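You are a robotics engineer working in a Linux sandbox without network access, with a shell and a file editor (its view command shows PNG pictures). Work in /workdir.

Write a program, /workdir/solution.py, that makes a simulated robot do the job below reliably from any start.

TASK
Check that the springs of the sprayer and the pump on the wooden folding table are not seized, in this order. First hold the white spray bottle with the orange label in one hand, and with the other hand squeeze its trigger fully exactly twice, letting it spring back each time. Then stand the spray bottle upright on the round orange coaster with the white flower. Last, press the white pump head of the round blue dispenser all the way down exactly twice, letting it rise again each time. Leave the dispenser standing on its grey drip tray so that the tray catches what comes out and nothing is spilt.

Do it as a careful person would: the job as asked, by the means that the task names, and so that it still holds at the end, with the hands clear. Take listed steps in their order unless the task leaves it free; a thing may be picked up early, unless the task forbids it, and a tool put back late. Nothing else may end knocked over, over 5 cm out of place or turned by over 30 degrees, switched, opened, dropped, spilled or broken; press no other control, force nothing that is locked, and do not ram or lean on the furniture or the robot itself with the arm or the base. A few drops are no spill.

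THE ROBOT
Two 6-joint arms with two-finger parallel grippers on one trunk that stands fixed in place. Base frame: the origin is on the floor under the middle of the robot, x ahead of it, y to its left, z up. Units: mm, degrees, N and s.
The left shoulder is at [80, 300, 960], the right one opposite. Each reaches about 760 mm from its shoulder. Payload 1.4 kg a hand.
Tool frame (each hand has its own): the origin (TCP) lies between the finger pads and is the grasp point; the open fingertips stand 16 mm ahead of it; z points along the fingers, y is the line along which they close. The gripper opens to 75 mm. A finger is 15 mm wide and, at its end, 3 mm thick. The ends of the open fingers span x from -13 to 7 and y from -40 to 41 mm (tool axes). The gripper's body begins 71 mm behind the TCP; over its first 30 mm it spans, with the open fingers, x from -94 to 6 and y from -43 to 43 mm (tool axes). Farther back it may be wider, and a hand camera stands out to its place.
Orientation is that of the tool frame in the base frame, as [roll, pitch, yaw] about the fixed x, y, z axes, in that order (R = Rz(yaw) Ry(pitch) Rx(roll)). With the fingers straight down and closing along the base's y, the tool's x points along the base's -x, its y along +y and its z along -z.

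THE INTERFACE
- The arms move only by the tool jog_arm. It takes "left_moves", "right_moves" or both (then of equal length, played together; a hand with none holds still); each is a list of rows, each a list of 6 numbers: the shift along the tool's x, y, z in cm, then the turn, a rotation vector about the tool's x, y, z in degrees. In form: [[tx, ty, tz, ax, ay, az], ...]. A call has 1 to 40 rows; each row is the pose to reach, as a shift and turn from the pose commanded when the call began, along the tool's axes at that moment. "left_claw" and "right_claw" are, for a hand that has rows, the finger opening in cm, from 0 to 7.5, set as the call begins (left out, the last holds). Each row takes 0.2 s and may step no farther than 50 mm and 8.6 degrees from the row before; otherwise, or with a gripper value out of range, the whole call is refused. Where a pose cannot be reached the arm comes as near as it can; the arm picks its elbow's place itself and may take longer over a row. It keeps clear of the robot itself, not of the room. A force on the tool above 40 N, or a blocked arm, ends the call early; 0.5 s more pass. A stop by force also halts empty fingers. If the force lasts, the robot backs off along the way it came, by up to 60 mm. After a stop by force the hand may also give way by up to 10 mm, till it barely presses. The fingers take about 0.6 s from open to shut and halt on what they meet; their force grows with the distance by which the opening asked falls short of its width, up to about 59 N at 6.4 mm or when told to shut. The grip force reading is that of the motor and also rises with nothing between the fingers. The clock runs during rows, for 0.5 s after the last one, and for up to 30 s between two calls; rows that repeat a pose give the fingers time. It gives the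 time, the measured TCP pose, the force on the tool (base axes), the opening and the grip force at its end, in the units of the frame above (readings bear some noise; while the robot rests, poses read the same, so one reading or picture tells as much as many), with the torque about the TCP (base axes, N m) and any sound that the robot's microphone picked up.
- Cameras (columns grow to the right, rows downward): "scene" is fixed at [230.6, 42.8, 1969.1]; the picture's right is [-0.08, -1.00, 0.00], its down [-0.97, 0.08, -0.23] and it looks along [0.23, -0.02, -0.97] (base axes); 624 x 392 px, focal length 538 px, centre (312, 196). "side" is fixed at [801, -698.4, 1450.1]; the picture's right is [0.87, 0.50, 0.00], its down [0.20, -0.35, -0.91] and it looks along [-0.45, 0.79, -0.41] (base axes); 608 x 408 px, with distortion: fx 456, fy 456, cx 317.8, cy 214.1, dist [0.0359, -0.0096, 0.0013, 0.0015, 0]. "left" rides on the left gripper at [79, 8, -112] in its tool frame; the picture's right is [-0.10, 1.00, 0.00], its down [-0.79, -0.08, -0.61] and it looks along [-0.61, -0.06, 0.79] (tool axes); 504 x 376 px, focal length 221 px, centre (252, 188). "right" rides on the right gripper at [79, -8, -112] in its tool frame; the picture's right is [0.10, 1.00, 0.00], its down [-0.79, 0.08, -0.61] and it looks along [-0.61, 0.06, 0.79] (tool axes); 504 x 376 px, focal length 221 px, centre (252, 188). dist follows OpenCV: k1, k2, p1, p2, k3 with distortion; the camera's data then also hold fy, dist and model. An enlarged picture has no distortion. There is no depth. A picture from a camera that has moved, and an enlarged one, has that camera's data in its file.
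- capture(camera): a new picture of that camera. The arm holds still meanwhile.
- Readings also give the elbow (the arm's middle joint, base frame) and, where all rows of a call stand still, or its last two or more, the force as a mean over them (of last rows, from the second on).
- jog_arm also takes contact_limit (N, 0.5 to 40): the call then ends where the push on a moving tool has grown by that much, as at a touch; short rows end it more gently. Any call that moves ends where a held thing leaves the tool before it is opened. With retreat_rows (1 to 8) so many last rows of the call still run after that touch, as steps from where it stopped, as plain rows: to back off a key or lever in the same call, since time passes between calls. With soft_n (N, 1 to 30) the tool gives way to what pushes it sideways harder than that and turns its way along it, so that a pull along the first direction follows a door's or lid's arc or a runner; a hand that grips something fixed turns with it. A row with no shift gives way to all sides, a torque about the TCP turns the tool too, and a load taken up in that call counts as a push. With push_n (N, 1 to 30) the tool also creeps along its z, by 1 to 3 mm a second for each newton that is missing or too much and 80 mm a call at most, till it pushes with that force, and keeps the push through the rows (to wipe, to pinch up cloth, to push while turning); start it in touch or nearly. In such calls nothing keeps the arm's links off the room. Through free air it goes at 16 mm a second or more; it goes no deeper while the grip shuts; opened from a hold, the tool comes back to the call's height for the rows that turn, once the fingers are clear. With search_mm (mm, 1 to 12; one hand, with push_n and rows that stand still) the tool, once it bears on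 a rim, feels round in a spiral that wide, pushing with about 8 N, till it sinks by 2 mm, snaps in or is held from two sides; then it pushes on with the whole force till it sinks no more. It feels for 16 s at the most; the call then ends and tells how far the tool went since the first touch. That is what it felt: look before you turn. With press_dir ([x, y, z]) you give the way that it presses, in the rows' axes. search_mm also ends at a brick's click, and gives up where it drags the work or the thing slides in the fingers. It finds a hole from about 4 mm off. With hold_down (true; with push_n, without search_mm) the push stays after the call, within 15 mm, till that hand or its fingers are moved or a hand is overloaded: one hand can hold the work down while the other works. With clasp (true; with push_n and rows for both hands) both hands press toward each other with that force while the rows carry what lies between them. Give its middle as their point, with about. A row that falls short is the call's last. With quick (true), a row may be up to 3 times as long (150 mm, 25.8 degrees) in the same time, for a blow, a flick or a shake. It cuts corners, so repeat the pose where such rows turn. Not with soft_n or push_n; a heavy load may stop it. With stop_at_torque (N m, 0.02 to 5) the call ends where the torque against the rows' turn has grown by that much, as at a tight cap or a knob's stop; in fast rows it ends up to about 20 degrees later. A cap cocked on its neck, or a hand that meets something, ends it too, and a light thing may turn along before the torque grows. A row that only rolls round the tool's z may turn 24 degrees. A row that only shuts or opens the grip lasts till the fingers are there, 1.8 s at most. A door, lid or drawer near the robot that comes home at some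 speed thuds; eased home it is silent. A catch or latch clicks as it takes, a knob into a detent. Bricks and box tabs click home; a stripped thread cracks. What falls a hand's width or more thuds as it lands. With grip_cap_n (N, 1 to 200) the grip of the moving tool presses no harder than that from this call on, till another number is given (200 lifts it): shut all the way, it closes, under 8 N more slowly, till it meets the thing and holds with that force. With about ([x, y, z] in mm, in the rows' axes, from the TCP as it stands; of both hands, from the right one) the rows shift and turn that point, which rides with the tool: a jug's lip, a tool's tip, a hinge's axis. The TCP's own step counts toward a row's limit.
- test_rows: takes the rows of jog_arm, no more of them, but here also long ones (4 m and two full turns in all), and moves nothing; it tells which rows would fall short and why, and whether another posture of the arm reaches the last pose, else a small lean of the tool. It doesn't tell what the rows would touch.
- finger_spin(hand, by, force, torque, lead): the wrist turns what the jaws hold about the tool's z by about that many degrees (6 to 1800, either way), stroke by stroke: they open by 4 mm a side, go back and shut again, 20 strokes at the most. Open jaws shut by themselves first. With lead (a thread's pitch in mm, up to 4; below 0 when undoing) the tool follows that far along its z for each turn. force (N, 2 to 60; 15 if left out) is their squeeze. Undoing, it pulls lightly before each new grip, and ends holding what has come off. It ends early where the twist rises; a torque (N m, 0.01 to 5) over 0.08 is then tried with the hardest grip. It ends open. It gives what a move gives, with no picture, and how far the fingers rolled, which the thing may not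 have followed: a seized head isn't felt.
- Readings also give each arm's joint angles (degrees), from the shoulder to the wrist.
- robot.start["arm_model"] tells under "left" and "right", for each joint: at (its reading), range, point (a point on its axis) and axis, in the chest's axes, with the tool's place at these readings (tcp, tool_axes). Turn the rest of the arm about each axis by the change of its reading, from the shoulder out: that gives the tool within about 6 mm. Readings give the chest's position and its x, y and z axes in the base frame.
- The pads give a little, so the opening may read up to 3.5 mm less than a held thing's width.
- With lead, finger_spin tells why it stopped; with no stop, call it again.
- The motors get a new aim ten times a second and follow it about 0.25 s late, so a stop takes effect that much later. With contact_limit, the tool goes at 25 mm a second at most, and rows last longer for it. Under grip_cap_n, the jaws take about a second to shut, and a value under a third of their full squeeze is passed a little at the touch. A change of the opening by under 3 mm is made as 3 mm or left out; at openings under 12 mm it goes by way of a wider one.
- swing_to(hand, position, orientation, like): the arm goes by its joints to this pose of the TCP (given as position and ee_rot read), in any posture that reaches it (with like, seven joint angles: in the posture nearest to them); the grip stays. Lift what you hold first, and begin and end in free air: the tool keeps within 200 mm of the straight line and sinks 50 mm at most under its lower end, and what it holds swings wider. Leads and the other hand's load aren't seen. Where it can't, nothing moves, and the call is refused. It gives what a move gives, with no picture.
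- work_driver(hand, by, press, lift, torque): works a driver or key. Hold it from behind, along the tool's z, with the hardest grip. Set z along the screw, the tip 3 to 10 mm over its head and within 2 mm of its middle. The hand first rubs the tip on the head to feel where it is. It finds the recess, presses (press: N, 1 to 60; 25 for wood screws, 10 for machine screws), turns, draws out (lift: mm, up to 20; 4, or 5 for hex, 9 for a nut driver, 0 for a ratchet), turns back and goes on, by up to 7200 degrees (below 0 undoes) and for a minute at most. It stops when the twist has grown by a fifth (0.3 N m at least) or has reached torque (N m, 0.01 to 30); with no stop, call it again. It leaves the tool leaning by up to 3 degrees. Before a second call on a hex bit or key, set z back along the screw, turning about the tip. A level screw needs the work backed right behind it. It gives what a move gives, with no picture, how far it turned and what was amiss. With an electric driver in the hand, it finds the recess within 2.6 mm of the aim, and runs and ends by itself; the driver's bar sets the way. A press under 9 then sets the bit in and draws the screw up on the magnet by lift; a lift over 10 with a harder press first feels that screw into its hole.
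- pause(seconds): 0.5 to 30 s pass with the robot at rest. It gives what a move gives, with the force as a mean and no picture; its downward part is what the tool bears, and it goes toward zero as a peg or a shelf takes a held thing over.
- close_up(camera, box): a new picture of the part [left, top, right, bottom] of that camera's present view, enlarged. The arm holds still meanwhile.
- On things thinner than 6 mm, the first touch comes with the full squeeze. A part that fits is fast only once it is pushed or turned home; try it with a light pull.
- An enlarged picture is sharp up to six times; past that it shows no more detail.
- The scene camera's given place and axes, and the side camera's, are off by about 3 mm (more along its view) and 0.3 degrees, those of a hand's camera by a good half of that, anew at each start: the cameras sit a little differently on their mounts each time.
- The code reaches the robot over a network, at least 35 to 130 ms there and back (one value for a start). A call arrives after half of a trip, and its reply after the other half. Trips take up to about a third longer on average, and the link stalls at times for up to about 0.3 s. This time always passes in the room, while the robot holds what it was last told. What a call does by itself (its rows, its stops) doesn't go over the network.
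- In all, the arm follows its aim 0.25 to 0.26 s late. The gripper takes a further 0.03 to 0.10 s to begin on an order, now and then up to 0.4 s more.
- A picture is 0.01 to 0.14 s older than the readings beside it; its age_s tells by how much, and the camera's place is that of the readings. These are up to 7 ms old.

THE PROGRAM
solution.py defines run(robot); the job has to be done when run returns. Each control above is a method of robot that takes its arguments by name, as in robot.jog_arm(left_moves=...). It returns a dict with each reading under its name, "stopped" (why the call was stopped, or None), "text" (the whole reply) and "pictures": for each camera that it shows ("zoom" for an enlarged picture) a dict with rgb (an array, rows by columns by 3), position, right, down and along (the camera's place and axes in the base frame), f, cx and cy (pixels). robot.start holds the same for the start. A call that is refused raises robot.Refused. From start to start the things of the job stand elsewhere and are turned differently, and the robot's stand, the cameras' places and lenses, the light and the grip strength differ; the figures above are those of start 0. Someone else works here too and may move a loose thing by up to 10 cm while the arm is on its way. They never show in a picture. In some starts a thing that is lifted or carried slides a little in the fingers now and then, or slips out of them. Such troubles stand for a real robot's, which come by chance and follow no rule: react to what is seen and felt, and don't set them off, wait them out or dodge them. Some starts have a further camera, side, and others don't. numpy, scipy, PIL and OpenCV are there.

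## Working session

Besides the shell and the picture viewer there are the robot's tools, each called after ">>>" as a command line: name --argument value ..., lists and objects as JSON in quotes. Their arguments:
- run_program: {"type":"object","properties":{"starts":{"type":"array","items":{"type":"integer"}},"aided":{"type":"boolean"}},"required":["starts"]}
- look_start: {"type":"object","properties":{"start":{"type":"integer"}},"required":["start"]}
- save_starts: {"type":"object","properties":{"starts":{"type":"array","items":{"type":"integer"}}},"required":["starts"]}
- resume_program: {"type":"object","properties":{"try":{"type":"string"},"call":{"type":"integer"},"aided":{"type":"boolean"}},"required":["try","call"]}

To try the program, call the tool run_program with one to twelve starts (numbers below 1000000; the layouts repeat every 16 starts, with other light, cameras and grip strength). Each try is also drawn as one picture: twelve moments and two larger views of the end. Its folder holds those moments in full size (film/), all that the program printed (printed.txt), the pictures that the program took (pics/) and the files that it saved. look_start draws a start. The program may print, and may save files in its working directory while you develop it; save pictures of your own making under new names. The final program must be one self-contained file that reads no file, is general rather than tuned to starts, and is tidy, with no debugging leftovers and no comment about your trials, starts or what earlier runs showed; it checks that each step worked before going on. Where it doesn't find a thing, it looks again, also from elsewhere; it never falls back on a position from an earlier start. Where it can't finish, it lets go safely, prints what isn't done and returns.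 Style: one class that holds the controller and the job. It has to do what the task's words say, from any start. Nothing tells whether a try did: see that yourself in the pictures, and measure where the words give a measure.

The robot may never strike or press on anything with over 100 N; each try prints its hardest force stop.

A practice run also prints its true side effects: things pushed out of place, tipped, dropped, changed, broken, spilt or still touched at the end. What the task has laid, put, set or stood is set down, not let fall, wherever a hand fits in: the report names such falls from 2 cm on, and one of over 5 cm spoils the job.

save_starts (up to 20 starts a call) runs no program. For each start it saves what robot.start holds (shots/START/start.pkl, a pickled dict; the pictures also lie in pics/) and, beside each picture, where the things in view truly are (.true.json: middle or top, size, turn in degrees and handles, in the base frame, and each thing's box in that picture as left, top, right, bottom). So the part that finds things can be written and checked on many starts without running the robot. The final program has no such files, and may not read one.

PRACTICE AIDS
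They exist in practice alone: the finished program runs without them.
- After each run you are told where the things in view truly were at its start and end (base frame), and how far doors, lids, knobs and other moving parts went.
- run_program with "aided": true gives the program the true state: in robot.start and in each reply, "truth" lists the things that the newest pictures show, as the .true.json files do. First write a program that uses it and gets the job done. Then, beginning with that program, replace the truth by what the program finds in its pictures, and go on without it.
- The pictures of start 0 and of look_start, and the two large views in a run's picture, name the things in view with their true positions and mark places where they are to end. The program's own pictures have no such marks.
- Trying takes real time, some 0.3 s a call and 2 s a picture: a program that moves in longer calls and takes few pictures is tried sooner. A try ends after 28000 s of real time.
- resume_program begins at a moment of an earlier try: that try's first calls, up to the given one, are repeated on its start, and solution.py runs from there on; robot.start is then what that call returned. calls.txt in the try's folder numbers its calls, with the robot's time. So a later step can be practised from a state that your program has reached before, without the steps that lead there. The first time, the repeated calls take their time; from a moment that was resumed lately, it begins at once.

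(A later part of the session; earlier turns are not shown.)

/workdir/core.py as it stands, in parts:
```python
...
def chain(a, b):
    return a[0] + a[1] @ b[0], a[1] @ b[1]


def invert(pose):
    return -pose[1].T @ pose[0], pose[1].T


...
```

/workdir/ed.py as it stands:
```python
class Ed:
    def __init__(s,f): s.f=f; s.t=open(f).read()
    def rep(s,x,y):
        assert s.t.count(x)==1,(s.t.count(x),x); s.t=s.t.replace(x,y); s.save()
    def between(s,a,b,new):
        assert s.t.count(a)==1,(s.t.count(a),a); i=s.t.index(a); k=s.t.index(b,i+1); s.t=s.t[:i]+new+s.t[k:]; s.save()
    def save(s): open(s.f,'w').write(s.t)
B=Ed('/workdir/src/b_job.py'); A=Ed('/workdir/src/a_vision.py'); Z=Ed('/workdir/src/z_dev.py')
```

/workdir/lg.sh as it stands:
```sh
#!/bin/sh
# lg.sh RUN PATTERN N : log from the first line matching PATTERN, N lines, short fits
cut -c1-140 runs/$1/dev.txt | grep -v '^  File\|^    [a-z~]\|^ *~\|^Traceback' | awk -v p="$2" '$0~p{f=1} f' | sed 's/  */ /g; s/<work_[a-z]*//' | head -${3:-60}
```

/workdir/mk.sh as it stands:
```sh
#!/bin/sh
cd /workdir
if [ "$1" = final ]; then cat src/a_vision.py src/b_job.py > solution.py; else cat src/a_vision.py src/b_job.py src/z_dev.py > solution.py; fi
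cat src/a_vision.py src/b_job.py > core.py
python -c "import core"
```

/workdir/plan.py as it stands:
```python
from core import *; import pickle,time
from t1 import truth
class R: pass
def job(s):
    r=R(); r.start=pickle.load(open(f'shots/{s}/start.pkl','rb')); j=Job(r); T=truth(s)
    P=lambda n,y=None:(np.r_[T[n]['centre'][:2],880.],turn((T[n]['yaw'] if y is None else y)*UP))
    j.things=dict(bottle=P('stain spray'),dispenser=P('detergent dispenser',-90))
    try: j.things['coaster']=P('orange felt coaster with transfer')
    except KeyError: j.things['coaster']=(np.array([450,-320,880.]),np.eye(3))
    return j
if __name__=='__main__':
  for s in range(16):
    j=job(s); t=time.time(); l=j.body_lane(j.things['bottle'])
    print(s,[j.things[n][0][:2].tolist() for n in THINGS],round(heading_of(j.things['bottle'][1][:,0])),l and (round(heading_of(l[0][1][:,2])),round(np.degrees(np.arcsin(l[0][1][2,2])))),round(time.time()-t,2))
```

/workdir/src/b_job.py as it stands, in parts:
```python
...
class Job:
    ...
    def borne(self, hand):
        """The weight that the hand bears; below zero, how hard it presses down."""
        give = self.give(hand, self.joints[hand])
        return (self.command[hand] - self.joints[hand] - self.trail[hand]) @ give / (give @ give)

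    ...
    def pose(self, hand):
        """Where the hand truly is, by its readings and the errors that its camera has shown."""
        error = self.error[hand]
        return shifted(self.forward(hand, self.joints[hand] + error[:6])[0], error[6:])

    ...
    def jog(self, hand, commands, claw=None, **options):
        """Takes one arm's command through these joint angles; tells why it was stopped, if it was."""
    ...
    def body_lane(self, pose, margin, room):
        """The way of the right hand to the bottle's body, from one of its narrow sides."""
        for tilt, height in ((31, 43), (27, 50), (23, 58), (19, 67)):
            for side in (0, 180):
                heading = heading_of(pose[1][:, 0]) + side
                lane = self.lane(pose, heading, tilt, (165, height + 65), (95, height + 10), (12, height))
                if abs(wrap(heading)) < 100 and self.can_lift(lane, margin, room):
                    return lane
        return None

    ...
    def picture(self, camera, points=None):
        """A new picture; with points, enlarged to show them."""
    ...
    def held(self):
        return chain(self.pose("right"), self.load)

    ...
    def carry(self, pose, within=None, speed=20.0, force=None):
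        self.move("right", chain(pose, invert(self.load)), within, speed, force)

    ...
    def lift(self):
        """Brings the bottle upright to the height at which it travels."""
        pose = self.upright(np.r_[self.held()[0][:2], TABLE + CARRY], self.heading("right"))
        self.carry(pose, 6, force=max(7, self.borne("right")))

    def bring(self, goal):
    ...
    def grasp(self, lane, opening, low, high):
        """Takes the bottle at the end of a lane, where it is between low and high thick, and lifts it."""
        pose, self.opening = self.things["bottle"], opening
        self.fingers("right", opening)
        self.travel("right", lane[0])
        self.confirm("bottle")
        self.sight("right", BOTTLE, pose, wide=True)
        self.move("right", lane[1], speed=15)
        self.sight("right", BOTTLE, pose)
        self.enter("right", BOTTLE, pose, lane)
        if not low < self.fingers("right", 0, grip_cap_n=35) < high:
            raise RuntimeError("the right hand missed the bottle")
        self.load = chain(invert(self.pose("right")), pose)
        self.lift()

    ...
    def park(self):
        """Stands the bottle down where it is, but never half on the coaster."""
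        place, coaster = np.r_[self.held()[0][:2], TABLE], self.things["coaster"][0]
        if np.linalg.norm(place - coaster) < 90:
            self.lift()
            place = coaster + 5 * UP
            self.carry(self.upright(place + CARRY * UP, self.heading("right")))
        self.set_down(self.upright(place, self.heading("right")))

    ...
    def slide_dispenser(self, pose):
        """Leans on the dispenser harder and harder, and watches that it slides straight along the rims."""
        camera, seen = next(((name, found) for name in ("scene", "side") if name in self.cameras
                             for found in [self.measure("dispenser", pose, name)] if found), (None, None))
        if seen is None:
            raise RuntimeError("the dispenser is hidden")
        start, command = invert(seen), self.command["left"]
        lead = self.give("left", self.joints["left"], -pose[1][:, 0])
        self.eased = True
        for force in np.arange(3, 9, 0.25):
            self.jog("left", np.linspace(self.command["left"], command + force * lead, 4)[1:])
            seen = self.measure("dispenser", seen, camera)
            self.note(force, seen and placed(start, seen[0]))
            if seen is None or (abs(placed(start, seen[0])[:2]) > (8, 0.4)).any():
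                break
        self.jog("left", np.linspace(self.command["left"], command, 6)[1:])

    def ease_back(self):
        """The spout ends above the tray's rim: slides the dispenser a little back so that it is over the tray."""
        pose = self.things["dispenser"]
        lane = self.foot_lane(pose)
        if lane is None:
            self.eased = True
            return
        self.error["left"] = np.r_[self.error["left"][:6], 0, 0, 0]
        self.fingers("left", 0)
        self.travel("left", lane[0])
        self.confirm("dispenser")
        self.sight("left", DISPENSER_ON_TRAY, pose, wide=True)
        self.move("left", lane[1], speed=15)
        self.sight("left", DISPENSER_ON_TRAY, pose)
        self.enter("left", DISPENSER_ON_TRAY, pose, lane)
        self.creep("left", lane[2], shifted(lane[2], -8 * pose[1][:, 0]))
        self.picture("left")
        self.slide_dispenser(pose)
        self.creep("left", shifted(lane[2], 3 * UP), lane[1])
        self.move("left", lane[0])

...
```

```bash
cd /workdir; python sm.py 028 | grep -v 'not to be seen' | cut -c1-260; ./lg.sh 028_start23 'fingers<grasp.*w 5[0-9]' 48
```

```text
028_start18 t 274.6 trig 20.0 -0.0 20.0 -0.0 w 52.1 52.5 | pull -1.4 0.5 -1.7 | pump 18.0 -0.0 18.0 -0.0 dep 18.6 18.3 | off 3 -1 tilt 0
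      !!! Trying again: the right arm was stopped: stopped in row 1 (right hand): the arm was blocked; the commanded pose is now the measured one.
      !!! Trying again: the bottle has slid far down in the fingers.
      low: 
      in: [[2, 2, 0], [-2, 0, -2]] nudge [(5.25, [-8.05, 0.11])] maxdrift 0.11 disp 670.0, 132.0, 980.0, 0.0, 0 tray 670.0, 99.0,
028_start23 t 249.2 trig  w  | pull  | pump  dep  | off 143 330 tilt 91
      !!! Trying again: the bottle is not in the right hand as it was.
      !!! Not done: squeezing the trigger twice, standing the bottle on the coaster, pressing the pump twice
      low: look_in#10=0.56 look_in#11=0.46 measure#12=0.23 measure#13=0.31 measure#15=0.33 measure#16=0.22 measure#18=0.27 measure#19=0.32 measure#21=0.2 measure#22=0.19 measure#24=0.29 measure#25=0.37 measure#27=0.48 measure#28=0.48 measure#30=0.3 measure#31=
      in: [] nudge [] maxdrift 0 disp 537.0, 200.0, 980.0, 0.0, 0 tray 537.0, 175.0
028_start24 t 237.5 trig 20.0 -0.0 20.0 -0.0 w 52.7 53.1 | pull 1.1 1.2 -0.3 | pump 18.0 -0.0 18.0 -0.0 dep 22.1 22.2 | off 1 1 tilt 0
      low: 
      in: [[2, 2, 0], [-1, -2, -3]] nudge [(6.25, [-14.36, 0.8])] maxdrift 0.8 disp 721.0, 254.0, 980.0, 0.0, 0 tray 720.0, 215.0
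028_start29 t 204.4 trig 20.0 -0.0 20.0 -0.0 w 51.3 52.1 | pull -0.3 -1.1 -1.0 | pump 18.0 -0.0 18.0 -0.0 dep 18.0 17.8 | off 1 -1 tilt 0
      low: 
      in: [[-1, 2, -1], [-1, -3, -2]] nudge [(6.0, [-8.11, 0.05])] maxdrift 0.09 disp 670.0, 180.0, 980.0, 0.0, 0 tray 670.0, 147.0
 42 46.6 R fingers<grasp [501.0, -77.9, 925.6] h2 t30.6 b0.1 F [-4, -3, 2] w 59.1 32.7 
 TRUE stain spray [522.0, -77.0, 1016.0, -5.0, 3]
 43 48.1 R lift<grasp [499.1, -77.2, 936.8] h2 t32.3 b7.8 F [-2, -1, -13] w 59.1 32.2 
 TRUE stain spray [523.0, -77.0, 1022.0, -5.0, 4]
 44 48.9 R lift<grasp [499.0, -76.2, 950.1] h2 t30.8 b8.2 F [-2, -2, -10] w 59.1 32.4 
 TRUE stain spray [521.0, -78.0, 1036.0, -5.0, 3]
 fit#10 look_in_hand met 0.56 d [0.2, 1.8, 4.3] [0.9, -0.3, -0.2] |x| 1.6
 fit#10 look_in_hand met 0.40 d [3.4, 2.7, 2.0] [-0.1, 0.6, -1.2] |x| 3.2
 fit#10 look_in_hand met 0.30 d [3.4, 3.1, 17.4] [0.1, 1.9, -1.7] |x| 5.0
 fit#10 look_in_hand met 0.37 d [11.1, 4.1, -0.0] [1.4, -8.6, -0.4] |x| 3.2
 46 53.9 R bring<present_bottle [516.7, -83.9, 961.6] h53 t27.7 b5.2 F [-9, -1, -7] w 57.0 31.7 
 TRUE stain spray [591.0, 6.0, 933.0, -119.0, 97]
 fit#11 look_in_hand met 0.40 d [-2.1, -5.2, -13.3] [0.9, 0.7, 0.2] |x| 3.3
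 fit#11 look_in_hand met 0.46 d [-0.8, -1.4, 4.0] [-0.2, 0.8, 0.1] |x| 1.5
 fit#11 look_in_hand met 0.39 d [1.1, -0.4, 9.5] [0.9, -0.8, 0.4] |x| 2.5
 fit#11 look_in_hand met 0.35 d [3.0, 0.6, -1.8] [0.8, -0.5, 0.5] |x| 2.2
!!! Trying again: the bottle is not in the right hand as it was.
=== CLEAR
 48 56.7 R set_down<park [533.7, -75.3, 952.3] h53 t25.8 b1.4 F [-7, -2, 1] w 57.0 31.0 
 TRUE stain spray [609.0, 15.0, 931.0, -91.0, 94]
 49 57.6 R set_down<park [525.2, -82.7, 955.2] h53 t30.1 b-0.1 F [-2, 0, -5] w 57.0 30.8 
 TRUE stain spray [599.0, 8.0, 931.0, -119.0, 95]
 50 58.4 R set_down<park [522.1, -84.5, 955.2] h53 t30.9 b0.3 F [1, 0, -4] w 57.0 30.4 
 TRUE stain spray [596.0, 6.0, 931.0, -124.0, 95]
 51 59.2 R set_down<park [520.6, -83.8, 955.0] h53 t30.9 b-0.2 F [7, 1, 0] w 57.0 30.5 
 52 61.0 R fingers<set_down [519.8, -83.6, 954.5] h53 t31.0 b-0.1 F [6, 2, -1] w 74.9 0.0 
 TRUE stain spray [587.0, 6.0, 932.0, -45.0, 91]
 53 62.9 R withdraw<clear_hands [461.6, -158.4, 965.4] h53 t30.8 b0.5 F [4, 1, 1] w 74.9 0.0 
 54 65.4 R travel<withdraw [337.3, -340.6, 1112.6] h-1 t20.8 b0.3 F [0, 0, -2] w 74.9 0.0 
 fit#12 measure met 0.23 d [5.7, -14.2, 0.0] [0.0, 0.0, -3.5] |x| 2.0
 fit#13 measure met 0.31 d [4.3, 12.1, 0.0] [0.0, 0.0, -0.5] |x| 1.6
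 fit#15 measure met 0.33 d [2.2, -3.3, 0.0] [0.0, 0.0, 3.4] |x| 0.7
 fit#16 measure met 0.22 d [-2.6, -3.4, 0.0] [0.0, 0.0, 8.1] |x| 1.1
 61 70.0 L travel<find [339.2, 440.1, 1090.6] h-26 t49.4 b-0.5 F [-2, -2, -2] w 74.9 0.2 
 62 71.8 R travel<find [337.3, -435.9, 1088.7] h26 t49.9 b-0.1 F [-2, 4, -5] w 74.9 0.1 
 fit#18 measure met 0.27 d [5.5, -14.5, 0.0] [0.0, 0.0, -3.3] |x| 2.0
 fit#19 measure met 0.32 d [4.4, 12.0, 0.0] [0.0, 0.0, -0.8] |x| 1.6
 fit#21 measure met 0.20 d [-2.7, -4.2, 0.0] [0.0, 0.0, 8.8] |x| 1.3
 fit#22 measure met 0.19 d [4.4, -2.3, 0.0] [0.0, 0.0, 10.4] |x| 1.4
 fit#24 measure met 0.29 d [8.5, -20.6, 0.0] [0.0, 0.0, 3.4] |x| 2.8
 fit#25 measure met 0.37 d [8.9, 19.2, 0.0] [0.0, 0.0, 9.7] |x| 2.9
 fit#27 measure met 0.48 d [-13.4, -2.5, 0.0] [0.0, 0.0, -19.1] |x| 2.9
 fit#28 measure met 0.48 d [-9.2, 2.9, 0.0] [0.0, 0.0, -16.0] |x| 2.3
 fit#30 measure met 0.30 d [6.5, -1.7, 0.0] [0.0, 0.0, 4.7] |x| 1.0
 fit#31 measure met 0.27 d [4.1, -0.6, 0.0] [0.0, 0.0, 0.2] |x| 0.5
 77 80.4 L travel<find [339.5, 339.4, 1122.5] h-0 t20.0 b0.3 F [0, 2, 3] w 74.9 0.0 
 78 82.2 R travel<find [337.3, -337.9, 1120.2] h0 t19.8 b0.1 F [1, -2, 5] w 74.9 0.0 
!!! Trying again: the bottle is not to be seen.
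```

```bash
cd /workdir && ./lg.sh 028_start18 'fingers<grasp.*w 5[0-9]' 300 | grep ' R \|!!!\|spray \[\|look_in\|===' | head -70
```

```text
 25 29.0 R fingers<grasp [636.0, -150.4, 926.3] h50 t31.0 b0.0 F [-4, -1, 1] w 58.4 29.8 
 TRUE stain spray [647.0, -140.0, 1016.0, 48.0, 4]
 26 30.6 R lift<grasp [631.0, -149.9, 934.9] h51 t32.7 b8.4 F [-2, 0, -11] w 57.7 26.5 
 TRUE stain spray [643.0, -138.0, 1020.0, 48.0, 6]
 27 31.9 R lift<grasp [634.3, -154.5, 958.9] h50 t31.0 b0.0 F [-5, 0, 0] w 58.8 0.1 stopped in row 1 (right hand): the arm was blocked; the
 TRUE stain spray [630.0, -151.0, 1020.0, 50.0, 8]
!!! Trying again: the right arm was stopped: stopped in row 1 (right hand): the arm was blocked; the commanded pose is now the measured one.
=== CLEAR
 28 33.5 R set_down<park [646.4, -147.2, 954.0] h51 t25.3 b-4.5 F [0, -1, 8] w 56.0 32.4 
 TRUE stain spray [638.0, -147.0, 1016.0, 52.0, 2]
 29 34.5 R set_down<park [641.5, -148.1, 957.4] h50 t28.9 b-5.2 F [-1, 1, 0] w 56.0 32.8 
 TRUE stain spray [636.0, -145.0, 1018.0, 51.0, 5]
 30 35.7 R set_down<park [640.4, -150.5, 958.8] h50 t29.6 b-2.7 F [4, 1, 0] w 56.0 32.4 
 31 36.7 R set_down<park [639.9, -150.9, 959.0] h50 t29.3 b-2.1 F [9, 2, 0] w 56.0 32.0 
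 32 39.4 R fingers<set_down [639.7, -150.6, 958.0] h50 t29.4 b-2.1 F [-2, -1, 0] w 74.9 0.1 
 TRUE stain spray [631.0, -144.0, 1018.0, 51.0, 6]
 33 41.4 R withdraw<clear_hands [584.1, -222.5, 968.6] h50 t27.3 b-2.6 F [7, 0, 1] w 74.9 0.0 
 TRUE stain spray [625.0, -157.0, 1015.0, 51.0, 0]
 34 43.6 R travel<withdraw [341.5, -342.6, 1112.1] h1 t18.8 b-2.1 F [2, 2, -5] w 74.9 0.0 
 39 47.1 R fingers<grasp [341.4, -342.4, 1111.9] h1 t18.9 b0.1 F [1, 0, -1] w 74.9 0.0 
 40 49.4 R travel<grasp [522.8, -283.0, 978.3] h52 t31.6 b0.5 F [-8, 2, -3] w 74.9 0.0 
 43 52.4 R grasp [573.4, -228.5, 934.4] h51 t30.4 b-0.4 F [-8, 0, -1] w 74.9 0.0 
 45 53.9 R creep<enter [574.0, -220.6, 928.0] h52 t31.4 b0.0 F [-6, 0, 0] w 74.9 0.0 
 46 55.1 R creep<enter [585.0, -211.7, 933.8] h51 t30.8 b0.1 F [-9, 0, -2] w 74.9 0.1 
 47 56.1 R creep<enter [589.4, -204.4, 931.4] h51 t31.0 b0.2 F [-4, 0, 0] w 74.9 0.0 
 48 57.3 R creep<enter [595.3, -196.6, 928.1] h51 t31.0 b0.2 F [-6, 0, 0] w 74.9 0.1 
 49 58.5 R creep<enter [602.3, -189.2, 927.3] h51 t30.8 b-0.0 F [-6, -2, 0] w 74.9 0.0 
 50 59.7 R creep<enter [605.5, -180.3, 923.0] h52 t31.4 b0.2 F [-5, 0, -1] w 74.9 0.0 
 51 60.9 R creep<enter [618.8, -171.4, 928.5] h51 t30.3 b-0.3 F [-8, -1, 0] w 74.9 0.1 
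 52 61.9 R creep<enter [619.7, -167.8, 925.6] h51 t31.1 b-0.0 F [-9, -2, 0] w 74.9 0.3 
 53 64.1 R fingers<grasp [622.3, -167.5, 926.9] h51 t31.2 b0.3 F [-4, -3, 1] w 57.7 31.0 
 TRUE stain spray [631.0, -155.0, 1016.0, 48.0, 3]
 54 66.2 R lift<grasp [623.5, -160.7, 966.8] h51 t29.5 b5.8 F [-7, -1, -8] w 56.0 31.8 
 TRUE stain spray [620.0, -155.0, 1021.0, 54.0, 11]
 55 67.0 R lift<grasp [624.5, -164.3, 965.6] h51 t29.7 b5.0 F [-13, 1, -6] w 56.0 31.3 
 56 67.8 R lift<grasp [624.2, -165.2, 965.5] h51 t29.5 b4.0 F [3, 0, 0] w 56.0 31.0 
 57 68.6 R lift<grasp [624.7, -161.5, 964.6] h51 t29.2 b2.5 F [-6, -1, 0] w 56.0 31.4 
 fit#15 look_in_hand met 0.70 d [-16.0, -23.2, -2.3] [-7.8, 5.5, 1.7] |x| 5.4
 fit#15 look_in_hand met 0.87 d [-18.0, -27.2, -12.2] [-8.1, 5.6, 1.6] |x| 6.0
!!! Trying again: the bottle has slid far down in the fingers.
=== CLEAR
 59 71.0 R set_down<park [618.5, -173.5, 962.1] h52 t21.3 b2.5 F [5, 1, -1] w 56.0 31.4 
 TRUE stain spray [613.0, -173.0, 1017.0, 54.0, 3]
 60 71.8 R set_down<park [619.0, -172.3, 961.2] h52 t21.6 b1.9 F [-12, 0, -4] w 56.0 32.0 
 61 72.6 R set_down<park [619.2, -172.4, 961.2] h52 t21.8 b1.4 F [-3, -1, -1] w 56.0 31.5 
 62 73.4 R set_down<park [619.0, -172.0, 960.4] h52 t21.6 b0.1 F [2, -2, 4] w 56.0 31.5 
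 63 75.6 R fingers<set_down [619.2, -172.9, 960.4] h52 t21.5 b0.1 F [0, -1, 0] w 74.9 0.0 
 64 77.7 R withdraw<clear_hands [559.3, -247.9, 964.5] h52 t21.8 b0.4 F [3, 1, 1] w 74.9 0.1 
 TRUE stain spray [609.0, -177.0, 1015.0, 54.0, 0]
 65 79.9 R travel<withdraw [337.4, -340.8, 1114.3] h-0 t20.5 b0.2 F [1, 4, -4] w 74.9 0.0 
 69 82.6 R fingers<grasp [337.2, -341.3, 1114.0] h-0 t20.6 b0.3 F [1, 1, -1] w 74.9 0.0 
 70 85.0 R travel<grasp [513.3, -309.6, 987.0] h54 t31.1 b0.1 F [-8, 4, -4] w 74.9 0.1 
 73 88.3 R grasp [554.0, -249.9, 929.6] h54 t31.3 b-0.0 F [-6, 1, 1] w 74.9 0.0 
 75 89.7 R creep<enter [561.4, -243.4, 928.5] h54 t31.4 b0.2 F [-6, 1, -1] w 74.9 0.1 
 76 90.9 R creep<enter [568.8, -234.5, 930.1] h54 t30.9 b-0.0 F [-6, 0, 0] w 74.9 0.1 
 77 92.1 R creep<enter [574.6, -226.8, 927.3] h54 t30.9 b-0.2 F [-5, 0, 0] w 74.9 0.1 
 78 93.3 R creep<enter [580.7, -217.1, 926.8] h54 t31.3 b0.2 F [-7, 0, 0] w 74.9 0.0 
 79 94.5 R creep<enter [587.0, -209.4, 926.9] h54 t30.9 b0.1 F [-6, 0, 0] w 74.9 0.0 
 80 95.7 R creep<enter [593.5, -200.1, 926.6] h54 t31.0 b0.1 F [-6, 0, 0] w 74.9 0.2 
 81 96.7 R creep<enter [598.4, -192.6, 924.3] h54 t31.0 b0.1 F [-6, 0, 0] w 74.9 0.1 
 82 97.9 R creep<enter [605.7, -187.5, 926.2] h54 t30.7 b0.0 F [-10, -1, -1] w 74.9 0.4 
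 TRUE stain spray [613.0, -176.0, 1016.0, 54.0, 2]
 83 100.1 R fingers<grasp [608.7, -186.7, 927.7] h54 t30.5 b-0.3 F [-3, -2, 1] w 58.4 30.9 
 TRUE stain spray [617.0, -175.0, 1016.0, 51.0, 3]
 84 101.7 R lift<grasp [603.6, -184.8, 937.9] h55 t31.9 b8.4 F [-2, -1, -12] w 58.4 30.2 
 TRUE stain spray [616.0, -174.0, 1022.0, 51.0, 6]
 85 102.5 R lift<grasp [609.0, -188.1, 953.3] h54 t30.3 b8.1 F [1, 1, -7] w 58.4 30.0 
 TRUE stain spray [616.0, -173.0, 1039.0, 51.0, 4]
 fit#22 look_in_hand met 0.68 d [0.7, 0.4, 1.1] [0.9, 0.8, -0.8] |x| 1.9
 fit#22 look_in_hand met 0.38 d [1.0, 1.0, 7.9] [1.6, -0.2, -0.3] |x| 2.1
```

```bash
cd /workdir && ./lg.sh 028_start24 'ease_back' 60 | grep -v 'fit#.*sight' | tail -42; for s in 18 29; do grep PUSH runs/028_start$s/dev.txt | tail -n +3 | tr '\n' ' ' | sed 's/ *PUSH//g; s/, 0.0\]//g'; echo; done
```

```text
133 157.4 L creep<enter [724.5, 156.4, 922.1] h-0 t31.9 b-0.4 F [-9, 3, 1] w 0.0 31.7 
134 158.4 L creep<ease_back [723.5, 163.5, 917.4] h0 t32.4 b-0.2 F [8, -4, -1] w 0.0 31.3 
 fit#36 measure met 0.80 d [0.0, 0.2, 0.0] [0.0, 0.0, 0.0] |x| 0.0
137 159.9 L slide_dispenser<ease_back [722.3, 176.2, 915.3] h2 t32.9 b-0.2 F [7, -4, -2] w 0.0 31.4 
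 fit#37 measure met 0.81 d [0.1, 0.4, 0.0] [0.0, 0.0, 0.1] |x| 0.1
 PUSH 3.0 [-0.45, 0.06, 0.0]
139 161.3 L slide_dispenser<ease_back [722.1, 176.5, 915.0] h2 t32.8 b-0.4 F [11, -6, -1] w 0.0 31.9 
 fit#38 measure met 0.82 d [-0.0, 0.1, 0.0] [0.0, 0.0, 0.0] |x| 0.0
 PUSH 3.25 [-0.53, 0.04, 0.0]
141 162.8 L slide_dispenser<ease_back [722.5, 176.7, 914.8] h2 t32.8 b-0.3 F [7, -5, -1] w 0.0 32.5 
 fit#39 measure met 0.81 d [0.0, 0.1, 0.0] [0.0, 0.0, -0.0] |x| 0.0
 PUSH 3.5 [-0.63, 0.05, 0.0]
143 164.2 L slide_dispenser<ease_back [722.3, 176.9, 914.8] h2 t32.9 b-0.2 F [4, -4, -1] w 0.0 31.7 
 fit#40 measure met 0.82 d [-0.0, 0.1, 0.0] [0.0, 0.0, -0.0] |x| 0.0
 PUSH 3.75 [-0.7, 0.04, 0.0]
145 165.6 L slide_dispenser<ease_back [722.4, 177.2, 915.1] h2 t32.9 b-0.2 F [4, -3, -2] w 0.0 31.4 
 fit#41 measure met 0.80 d [-0.0, 0.2, 0.0] [0.0, 0.0, -0.0] |x| 0.0
 PUSH 4.0 [-0.87, 0.03, 0.0]
147 167.1 L slide_dispenser<ease_back [722.4, 177.6, 914.9] h2 t32.9 b-0.2 F [1, -4, 0] w 0.0 31.7 
 fit#42 measure met 0.80 d [-0.0, 0.1, 0.0] [0.0, 0.0, -0.0] |x| 0.0
 PUSH 4.25 [-0.95, -0.02, 0.0]
149 168.5 L slide_dispenser<ease_back [722.4, 177.9, 914.7] h2 t32.9 b-0.2 F [-3, -2, -2] w 0.0 32.0 
 fit#43 measure met 0.80 d [0.0, 0.2, 0.0] [0.0, 0.0, -0.0] |x| 0.0
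 PUSH 4.5 [-1.1, 0.01, 0.0]
151 169.9 L slide_dispenser<ease_back [722.2, 178.1, 915.2] h2 t32.9 b-0.2 F [3, -4, -1] w 0.0 32.0 
 fit#44 measure met 0.82 d [-0.0, 0.1, 0.0] [0.0, 0.0, 0.0] |x| 0.0
 PUSH 4.75 [-1.22, 0.01, 0.0]
153 171.3 L slide_dispenser<ease_back [721.7, 179.5, 914.7] h3 t32.9 b-0.2 F [0, -4, -1] w 0.0 32.2 
 TRUE detergent disp [720.0, 243.0, 980.0, 0.0, 0]
 fit#45 measure met 0.78 d [0.1, 1.3, 0.0] [0.0, 0.0, -0.3] |x| 0.2
 PUSH 5.0 [-2.53, 0.1, 0.0]
155 172.8 L slide_dispenser<ease_back [721.7, 179.9, 914.9] h3 t32.9 b-0.1 F [2, -5, -4] w 0.0 31.3 
 fit#46 measure met 0.80 d [-0.0, 0.1, 0.0] [0.0, 0.0, -0.0] |x| 0.0
 PUSH 5.25 [-2.67, 0.09, 0.0]
157 174.2 L slide_dispenser<ease_back [721.8, 180.4, 915.3] h3 t32.9 b-0.1 F [9, -7, -3] w 0.0 32.0 
 fit#47 measure met 0.81 d [-0.1, 0.1, 0.0] [0.0, 0.0, 0.1] |x| 0.0
 PUSH 5.5 [-2.8, 0.01, 0.0]
159 175.6 L slide_dispenser<ease_back [721.1, 182.5, 914.5] h4 t33.1 b0.0 F [-1, -4, -2] w 0.0 31.6 
 fit#48 measure met 0.80 d [-0.0, 2.2, 0.0] [0.0, 0.0, -0.5] |x| 0.3
 PUSH 5.75 [-4.96, 0.01, 0.0]
161 177.0 L slide_dispenser<ease_back [721.2, 182.9, 914.7] h4 t33.1 b0.1 F [4, -6, 0] w 0.0 31.9 
 fit#49 measure met 0.80 d [0.1, 0.1, 0.0] [0.0, 0.0, 0.0] |x| 0.0
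 3.0 [-0.42, -0.07 3.25 [-0.35, -0.06 3.5 [-0.55, -0.04 3.75 [-0.78, -0.08 4.0 [-0.89, -0.06 4.25 [-1.27, -0.04 4.5 [-1.72, -0.03 4.75 [-2.02, -0.02 5.0 [-2.22, -0.0 5.25 [-8.05, 0.11 
 3.0 [-0.47, -0.06 3.25 [-0.58, -0.04 3.5 [-0.74, -0.05 3.75 [-0.85, 0.01 4.0 [-0.97, -0.02 4.25 [-1.11, -0.03 4.5 [-1.35, -0.02 4.75 [-1.6, -0.02 5.0 [-1.98, -0.02 5.25 [-4.35, -0.09 5.5 [-7.76, 0.05 5.75 [-7.93, 0.03 6.0 [-8.11, 0.05 
```

```bash
cd /workdir && for s in 18 23; do ./lg.sh 026_start$s 'travel<ease_back' 60 | grep -v 'fit#.*measure' | head -34 | cut -c1-110; echo; done
```

```text
131 159.0 L travel<ease_back [509.0, 98.4, 1009.1] h-0 t31.6 b-0.5 F [-6, 4, -1] w 0.0 29.9 
 fit#37 sight met 0.39 d [-0.9, -3.5, 4.1] [1.0, 0.8, -1.9] |x| 1.3
 fit#37 sight met 0.79 d [-3.8, -2.1, 10.3] [6.7, -0.1, -2.7] |x| 3.3
 fit#37 sight met 0.80 d [0.2, 0.8, 0.9] [0.1, -0.1, 0.1] |x| 0.2
 fit#37 sight met 0.80 d [0.2, 0.7, 0.9] [0.1, -0.1, 0.1] |x| 0.2
134 162.2 L ease_back [596.4, 40.2, 973.5] h-0 t32.3 b0.1 F [-8, 7, -2] w 0.0 29.1 
 fit#38 sight met 0.80 d [-2.8, 0.6, 3.8] [0.5, 0.0, -0.0] |x| 1.4
 fit#38 sight met 0.80 d [-2.8, 0.6, 3.8] [0.5, -0.0, -0.0] |x| 1.3
136 163.7 L creep<enter [604.8, 40.7, 971.0] h-0 t31.8 b0.0 F [-7, 5, -1] w 0.0 29.2 
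137 164.9 L creep<enter [613.7, 42.3, 962.9] h-0 t31.9 b-0.3 F [-5, 4, 0] w 0.0 29.0 
138 166.1 L creep<enter [622.5, 43.0, 956.0] h0 t32.2 b-0.0 F [-6, 5, -2] w 0.0 29.1 
139 167.3 L creep<enter [631.3, 43.9, 949.2] h-0 t32.2 b-0.1 F [-7, 5, -1] w 0.0 28.9 
140 168.3 L creep<enter [639.2, 44.9, 943.8] h-0 t32.2 b-0.4 F [-11, 7, -1] w 0.0 29.5 
141 169.6 L creep<enter [648.3, 43.6, 937.0] h-0 t32.3 b-0.2 F [-12, 9, 0] w 0.0 28.6 
142 170.6 L creep<enter [658.2, 43.5, 935.4] h-0 t31.9 b-0.0 F [4, -3, 2] w 0.0 28.7 
143 171.8 L creep<enter [664.5, 45.3, 927.0] h0 t32.2 b-0.2 F [-8, 5, 0] w 0.0 29.3 
144 173.0 L creep<enter [675.8, 43.6, 922.8] h-0 t31.9 b-0.1 F [-1, 0, 1] w 0.0 29.8 
145 174.0 L creep<ease_back [672.7, 54.3, 912.7] h0 t33.2 b0.5 F [2, -2, -1] w 0.0 29.8 
148 175.6 L slide_dispenser<ease_back [673.5, 57.7, 915.1] h1 t32.8 b0.1 F [-1, -3, -2] w 0.0 29.2 
 PUSH 3.0 [-0.15, 0.01, 0.0]
150 177.1 L slide_dispenser<ease_back [673.5, 57.9, 915.2] h1 t32.8 b0.1 F [8, -8, 0] w 0.0 28.9 
 PUSH 3.25 [-0.23, -0.0, 0.0]
152 178.6 L slide_dispenser<ease_back [673.5, 58.1, 915.2] h1 t32.8 b0.2 F [3, -6, -1] w 0.0 28.4 
 PUSH 3.5 [-0.39, -0.02, 0.0]
154 180.1 L slide_dispenser<ease_back [673.6, 58.5, 915.0] h1 t32.9 b0.2 F [0, -3, -2] w 0.0 29.3 
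 PUSH 3.75 [-0.58, -0.04, 0.0]
156 181.7 L slide_dispenser<ease_back [673.6, 58.9, 915.0] h1 t32.9 b0.2 F [3, -5, -1] w 0.0 29.7 
 PUSH 4.0 [-0.71, -0.04, 0.0]
158 183.2 L slide_dispenser<ease_back [673.5, 59.3, 915.3] h1 t32.9 b0.2 F [2, -5, -2] w 0.0 29.1 
 PUSH 4.25 [-0.93, -0.0, 0.0]
160 184.7 L slide_dispenser<ease_back [673.6, 59.5, 915.3] h1 t32.9 b0.2 F [6, -7, -1] w 0.0 28.9 
 PUSH 4.5 [-1.05, 0.04, 0.0]
162 186.2 L slide_dispenser<ease_back [672.2, 62.0, 916.1] h2 t33.3 b0.7 F [5, -7, -1] w 0.0 29.0 
 TRUE detergent disp [670.0, 128.0, 980.0, -1.0, 1]

797 792.6 L travel<ease_back [374.3, 177.6, 1006.0] h1 t32.6 b0.8 F [-1, 2, 0] w 0.0 30.5 
 fit#216 sight met 0.76 d [9.4, -3.4, 2.7] [6.0, -0.3, -0.0] |x| 3.8
 fit#216 sight met 0.80 d [12.5, -5.5, 2.2] [5.8, 0.4, -2.9] |x| 3.2
 fit#216 sight met 0.81 d [0.4, 0.5, 0.8] [0.0, -0.1, 0.0] |x| 0.2
 fit#216 sight met 0.81 d [0.4, 0.5, 0.8] [0.0, -0.1, 0.0] |x| 0.2
800 795.8 L ease_back [464.5, 119.4, 976.7] h0 t31.0 b-0.3 F [-4, 2, 0] w 0.0 31.1 
 fit#217 sight met 0.77 d [-0.0, 0.9, 4.5] [0.4, -0.3, 0.3] |x| 1.5
 fit#217 sight met 0.77 d [-0.0, 0.9, 4.5] [0.4, -0.3, 0.4] |x| 1.5
802 797.3 L creep<enter [472.2, 121.7, 965.3] h1 t32.5 b0.0 F [-4, 2, -1] w 0.0 31.2 
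803 798.5 L creep<enter [483.5, 120.6, 964.2] h0 t32.0 b0.3 F [-6, 4, 1] w 0.0 31.3 
804 799.6 L creep<enter [491.2, 120.3, 958.4] h0 t31.9 b0.4 F [-4, 2, 0] w 0.0 31.4 
805 800.8 L creep<enter [500.0, 121.5, 951.6] h0 t32.0 b0.4 F [-4, 2, 0] w 0.0 31.2 
806 802.0 L creep<enter [507.2, 121.5, 945.6] h0 t32.0 b0.4 F [-4, 2, 0] w 0.0 31.5 
807 803.1 L creep<enter [517.3, 120.7, 939.2] h0 t32.0 b0.4 F [-4, 0, 0] w 0.0 31.1 
808 804.1 L creep<enter [526.1, 121.3, 935.4] h-0 t31.6 b-0.0 F [-3, 1, 1] w 0.0 31.7 
809 805.3 L creep<enter [532.3, 124.1, 926.5] h0 t31.9 b-0.4 F [-3, 2, 0] w 0.0 30.9 
810 806.4 L creep<enter [542.8, 124.1, 921.5] h0 t32.1 b-0.4 F [-4, 1, 0] w 0.0 30.9 
811 807.5 L creep<ease_back [538.0, 133.8, 912.7] h1 t33.2 b-0.1 F [5, -5, -2] w 0.0 30.7 
814 808.9 L slide_dispenser<ease_back [537.9, 136.9, 913.0] h1 t33.2 b-0.3 F [4, -6, -1] w 0.0 31.5 
 PUSH 3.0 [-0.17, 0.03, 0.0]
816 810.3 L slide_dispenser<ease_back [537.9, 137.0, 913.1] h1 t33.2 b-0.3 F [2, -5, -3] w 0.0 31.3 
 PUSH 3.25 [-0.3, 0.03, 0.0]
818 811.7 L slide_dispenser<ease_back [537.8, 137.1, 913.1] h1 t33.2 b-0.2 F [2, -4, -2] w 0.0 31.1 
 PUSH 3.5 [-0.42, 0.03, 0.0]
820 813.1 L slide_dispenser<ease_back [537.9, 137.3, 913.1] h1 t33.2 b-0.2 F [3, -4, -1] w 0.0 30.8 
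 PUSH 3.75 [-0.46, 0.03, 0.0]
822 814.5 L slide_dispenser<ease_back [537.9, 137.2, 913.0] h1 t33.2 b-0.2 F [-1, -2, -1] w 0.0 31.2 
 PUSH 4.0 [-0.58, 0.0, 0.0]
824 815.9 L slide_dispenser<ease_back [538.0, 137.3, 913.2] h1 t33.2 b-0.2 F [2, -5, -2] w 0.0 31.0 
 PUSH 4.25 [-0.71, 0.02, 0.0]
826 817.3 L slide_dispenser<ease_back [538.0, 137.7, 913.1] h1 t33.2 b-0.3 F [3, -8, -1] w 0.0 31.1 
 PUSH 4.5 [-0.85, -0.01, 0.0]
828 818.6 L slide_dispenser<ease_back [537.9, 138.1, 913.0] h2 t33.2 b-0.3 F [2, -6, -1] w 0.0 30.8 
 PUSH 4.75 [-1.1, -0.0, 0.0]
```

```bash
cd /workdir && for s in 18 23; do ./lg.sh 026_start$s 'PUSH 4.75' 90 | grep -v 'fit#' | head -24 | cut -c1-110;  ./lg.sh 026_start$s 'PUSH 4.75' 190 | grep -B1 'TRUE detergent disp' | tail -4; echo; done
```

```text
 PUSH 4.75 [-4.57, 0.06, 0.0]
164 187.7 L slide_dispenser<ease_back [672.7, 63.1, 915.2] h2 t33.4 b0.8 F [-4, -1, -2] w 0.0 28.7 
 PUSH 5.0 [-5.23, 0.01, 0.0]
166 189.2 L slide_dispenser<ease_back [673.0, 63.8, 915.2] h2 t33.3 b0.7 F [-3, -3, -2] w 0.0 29.4 
 PUSH 5.25 [-5.45, 0.11, 0.0]
168 190.7 L slide_dispenser<ease_back [673.0, 64.2, 915.3] h2 t33.3 b0.7 F [5, -8, -1] w 0.0 29.5 
 PUSH 5.5 [-5.54, 0.17, 0.0]
170 192.2 L slide_dispenser<ease_back [672.3, 64.9, 915.3] h2 t33.7 b1.3 F [-3, -1, -2] w 0.0 29.1 
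 PUSH 5.75 [-6.19, -0.08, 0.0]
172 193.7 L slide_dispenser<ease_back [674.3, 70.8, 915.1] h3 t33.4 b0.8 F [6, -7, 0] w 0.0 28.9 
 TRUE odds and ends [670.0, 102.0, 895.0, 90.0, 0]
 TRUE detergent disp [670.0, 137.0, 980.0, 1.0, 0]
 PUSH 6.0 [-12.43, 0.17, 0.0]
174 195.6 L slide_dispenser<ease_back [674.4, 55.8, 920.4] h0 t32.3 b-0.2 F [2, 0, 0] w 0.0 29.4 
 TRUE detergent disp [670.0, 142.0, 980.0, 2.0, 0]
175 197.0 L creep<ease_back [666.1, 43.9, 926.9] h0 t32.6 b0.4 F [2, 0, -2] w 0.0 28.6 
176 198.2 L creep<ease_back [658.1, 44.2, 943.4] h-0 t31.3 b-0.1 F [8, -4, 0] w 0.0 29.4 
177 199.4 L creep<ease_back [649.7, 42.7, 943.4] h-0 t31.7 b-0.1 F [10, -8, 0] w 0.0 29.3 
178 200.6 L creep<ease_back [639.5, 43.1, 945.6] h-0 t32.4 b0.2 F [3, -2, -1] w 0.0 29.0 
179 201.9 L creep<ease_back [631.7, 42.3, 953.2] h-0 t31.7 b-0.1 F [9, -7, 0] w 0.0 29.1 
180 202.9 L creep<ease_back [622.9, 42.7, 958.0] h-0 t32.2 b0.1 F [8, -6, -1] w 0.0 28.9 
181 204.1 L creep<ease_back [615.5, 41.3, 964.7] h-0 t31.7 b0.1 F [6, -5, 0] w 0.0 28.8 
182 205.3 L creep<ease_back [605.1, 43.2, 968.8] h-0 t31.9 b-0.2 F [6, -5, 0] w 0.0 29.7 
183 206.4 L creep<ease_back [596.3, 42.5, 968.1] h0 t32.7 b0.1 F [1, 0, -2] w 0.0 29.4 
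 TRUE detergent disp [670.0, 137.0, 980.0, 1.0, 0]
--
174 195.6 L slide_dispenser<ease_back [674.4, 55.8, 920.4] h0 t32.3 b-0.2 F [2, 0, 0] w 0.0 29.4 
 TRUE detergent disp [670.0, 142.0, 980.0, 2.0, 0]

 PUSH 4.75 [-1.1, -0.0, 0.0]
830 820.0 L slide_dispenser<ease_back [537.5, 142.5, 912.7] h2 t33.4 b-0.1 F [0, -3, 0] w 0.0 31.4 
 TRUE detergent disp [537.0, 205.0, 980.0, 0.0, 0]
 PUSH 5.0 [-5.37, 0.15, 0.0]
832 821.4 L slide_dispenser<ease_back [537.3, 143.3, 912.9] h3 t33.4 b-0.1 F [0, -4, -2] w 0.0 31.2 
 PUSH 5.25 [-6.01, 0.17, 0.0]
834 822.8 L slide_dispenser<ease_back [537.4, 143.6, 912.9] h3 t33.4 b-0.1 F [2, -5, 0] w 0.0 31.0 
 PUSH 5.5 [-6.24, 0.23, 0.0]
836 824.2 L slide_dispenser<ease_back [537.4, 144.7, 913.0] h3 t33.4 b-0.1 F [4, -7, -1] w 0.0 31.4 
 PUSH 5.75 [-7.37, 0.21, 0.0]
838 825.6 L slide_dispenser<ease_back [536.4, 152.1, 912.5] h5 t33.4 b-0.2 F [0, -3, 0] w 0.0 31.6 
 TRUE odds and ends [537.0, 178.0, 895.0, 90.0, 0]
 TRUE detergent disp [538.0, 215.0, 980.0, -2.0, 0]
 PUSH 6.0 [-14.83, 0.8, 0.0]
840 827.4 L slide_dispenser<ease_back [535.4, 137.2, 911.6] h1 t33.5 b-0.2 F [0, 0, -1] w 0.0 30.9 
841 829.0 L creep<ease_back [533.1, 123.9, 930.0] h0 t32.2 b-0.1 F [-4, 2, -2] w 0.0 31.4 
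842 830.1 L creep<ease_back [525.0, 123.3, 934.1] h0 t32.3 b-0.0 F [4, -2, -1] w 0.0 30.9 
843 831.3 L creep<ease_back [516.6, 123.0, 940.8] h0 t32.1 b-0.1 F [4, -2, 0] w 0.0 31.1 
844 832.5 L creep<ease_back [508.5, 120.4, 948.8] h0 t31.8 b-0.2 F [5, -3, -1] w 0.0 30.5 
845 833.4 L creep<ease_back [499.0, 122.1, 952.3] h-0 t31.9 b-0.5 F [4, -1, -1] w 0.0 31.4 
846 834.6 L creep<ease_back [488.7, 122.1, 952.6] h0 t32.9 b0.2 F [2, -1, -2] w 0.0 31.1 
847 835.8 L creep<ease_back [482.0, 121.2, 965.3] h1 t31.7 b0.0 F [4, -4, 0] w 0.0 30.8 
848 836.7 L creep<ease_back [474.0, 117.2, 969.6] h-0 t31.5 b-0.4 F [3, -1, 0] w 0.0 31.7 
849 837.9 L creep<ease_back [465.4, 120.4, 972.4] h-0 t32.1 b-0.5 F [4, -2, 0] w 0.0 31.8 
 TRUE detergent disp [537.0, 205.0, 980.0, 0.0, 0]
--
 TRUE odds and ends [537.0, 178.0, 895.0, 90.0, 0]
 TRUE detergent disp [538.0, 215.0, 980.0, -2.0, 0]
```

```bash
cd /workdir && cat > e3.py <<'EOF'
from ed import *
B.rep('''for tilt, height in ((31, 43), (27, 50), (23, 58), (19, 67)):''','''for tilt, height, back in ((23, 57, 4), (27, 50, 10), (19, 67, 2)):''')
B.rep('''(95, height + 10), (12, height))''','''(95, height + 10), (back, height))''')
B.rep('''        self.carry(pose, 6, force=max(7, self.borne("right")))
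''','''        self.carry(pose, force=max(7, self.borne("right")))
        if self.held()[0][2] < pose[0][2] - 5:
            self.carry(pose)
''')
B.rep('''        if np.linalg.norm(place - coaster) < 90:
''','''        if self.borne("right") < 6:  # the table bears part of it, so it has slid down
            self.load = chain(invert(self.pose("right")), (place, self.held()[1]))
        if np.linalg.norm(place - coaster) < 90:
''')
B.rep('grip_cap_n=35','grip_cap_n=200')
B.rep('''        for force in np.arange(3, 9, 0.25):
            self.jog("left", np.linspace(self.command["left"], command + force * lead, 4)[1:])
''','''        self.jog("left", np.linspace(command, command + 2 * lead, 4)[1:])
        for force in np.arange(4, 11, 0.25):
            self.jog("left", command + np.outer((force, force - 2), lead))
''')
B.rep('''Leans on the dispenser harder and harder, and watches''','''Nudges the dispenser a little harder each time, and watches''')
B.rep('> (8, 0.4)).any()','> (7.5, 0.4)).any()')
B.rep('''        self.picture("left")
        self.slide_dispenser''','''        self.slide_dispenser''')
EOF
python e3.py && ./mk.sh && python t8.py
```

```text
0  body 73 knuckle 183 present 55 [0. 0.] carry room 120 pump h-45 F26.1 0.7
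1 turn -30 [0. 0.] body 64 knuckle 183 present 45 [0. 0.] carry room 113 pump h-60 F26.3 1.2
2  body 51 knuckle 183 present 35 [-20.   0.] carry room 114 pump h-55 F20.9 0.9
3  body 45 knuckle 183 present 65 [  0. -20.] carry room 96 pump h-60 F25.2 0.8
4  body 39 knuckle 183 present 55 [0. 0.] carry room 131 pump h-50 F26.3 0.7
5  body 6 knuckle 183 present 55 [  0. -20.] carry room 63 pump h-50 F27.1 0.8
6  body 7 knuckle 183 present 55 [-60. -20.] carry room 68 pump h-55 F26.2 0.8
7  body 3 knuckle 183 present 55 [0. 0.] carry room 136 pump h-45 F26.1 0.8
8 turn 20 [-20. -40.] body -25 knuckle 183 present 55 [0. 0.] carry room 151 pump h-40 F18.7 2.1
9  body -23 knuckle 183 present 55 [0. 0.] carry room 121 pump h-45 F26.3 0.8
10 turn -20 [-40.   0.] body 83 knuckle 183 present 55 [0. 0.] carry room 74 pump h-50 F26.2 1.2
11  body -10 knuckle 183 present 55 [0. 0.] carry room 142 pump h-50 F26.1 0.7
12 turn -10 [0. 0.] body 66 knuckle 183 present 45 [0. 0.] carry room 158 pump h-60 F26.9 0.8
13  body 23 knuckle 183 present 55 [0. 0.] carry room 70 pump h-50 F21.4 0.8
14 turn 30 [0. 0.] body -17 knuckle 183 present 55 [0. 0.] carry room 99 pump h-55 F26.4 1.1
15  body 47 knuckle 183 present 75 [-20. -20.] carry room 127 pump h-60 F26.8 0.8
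```

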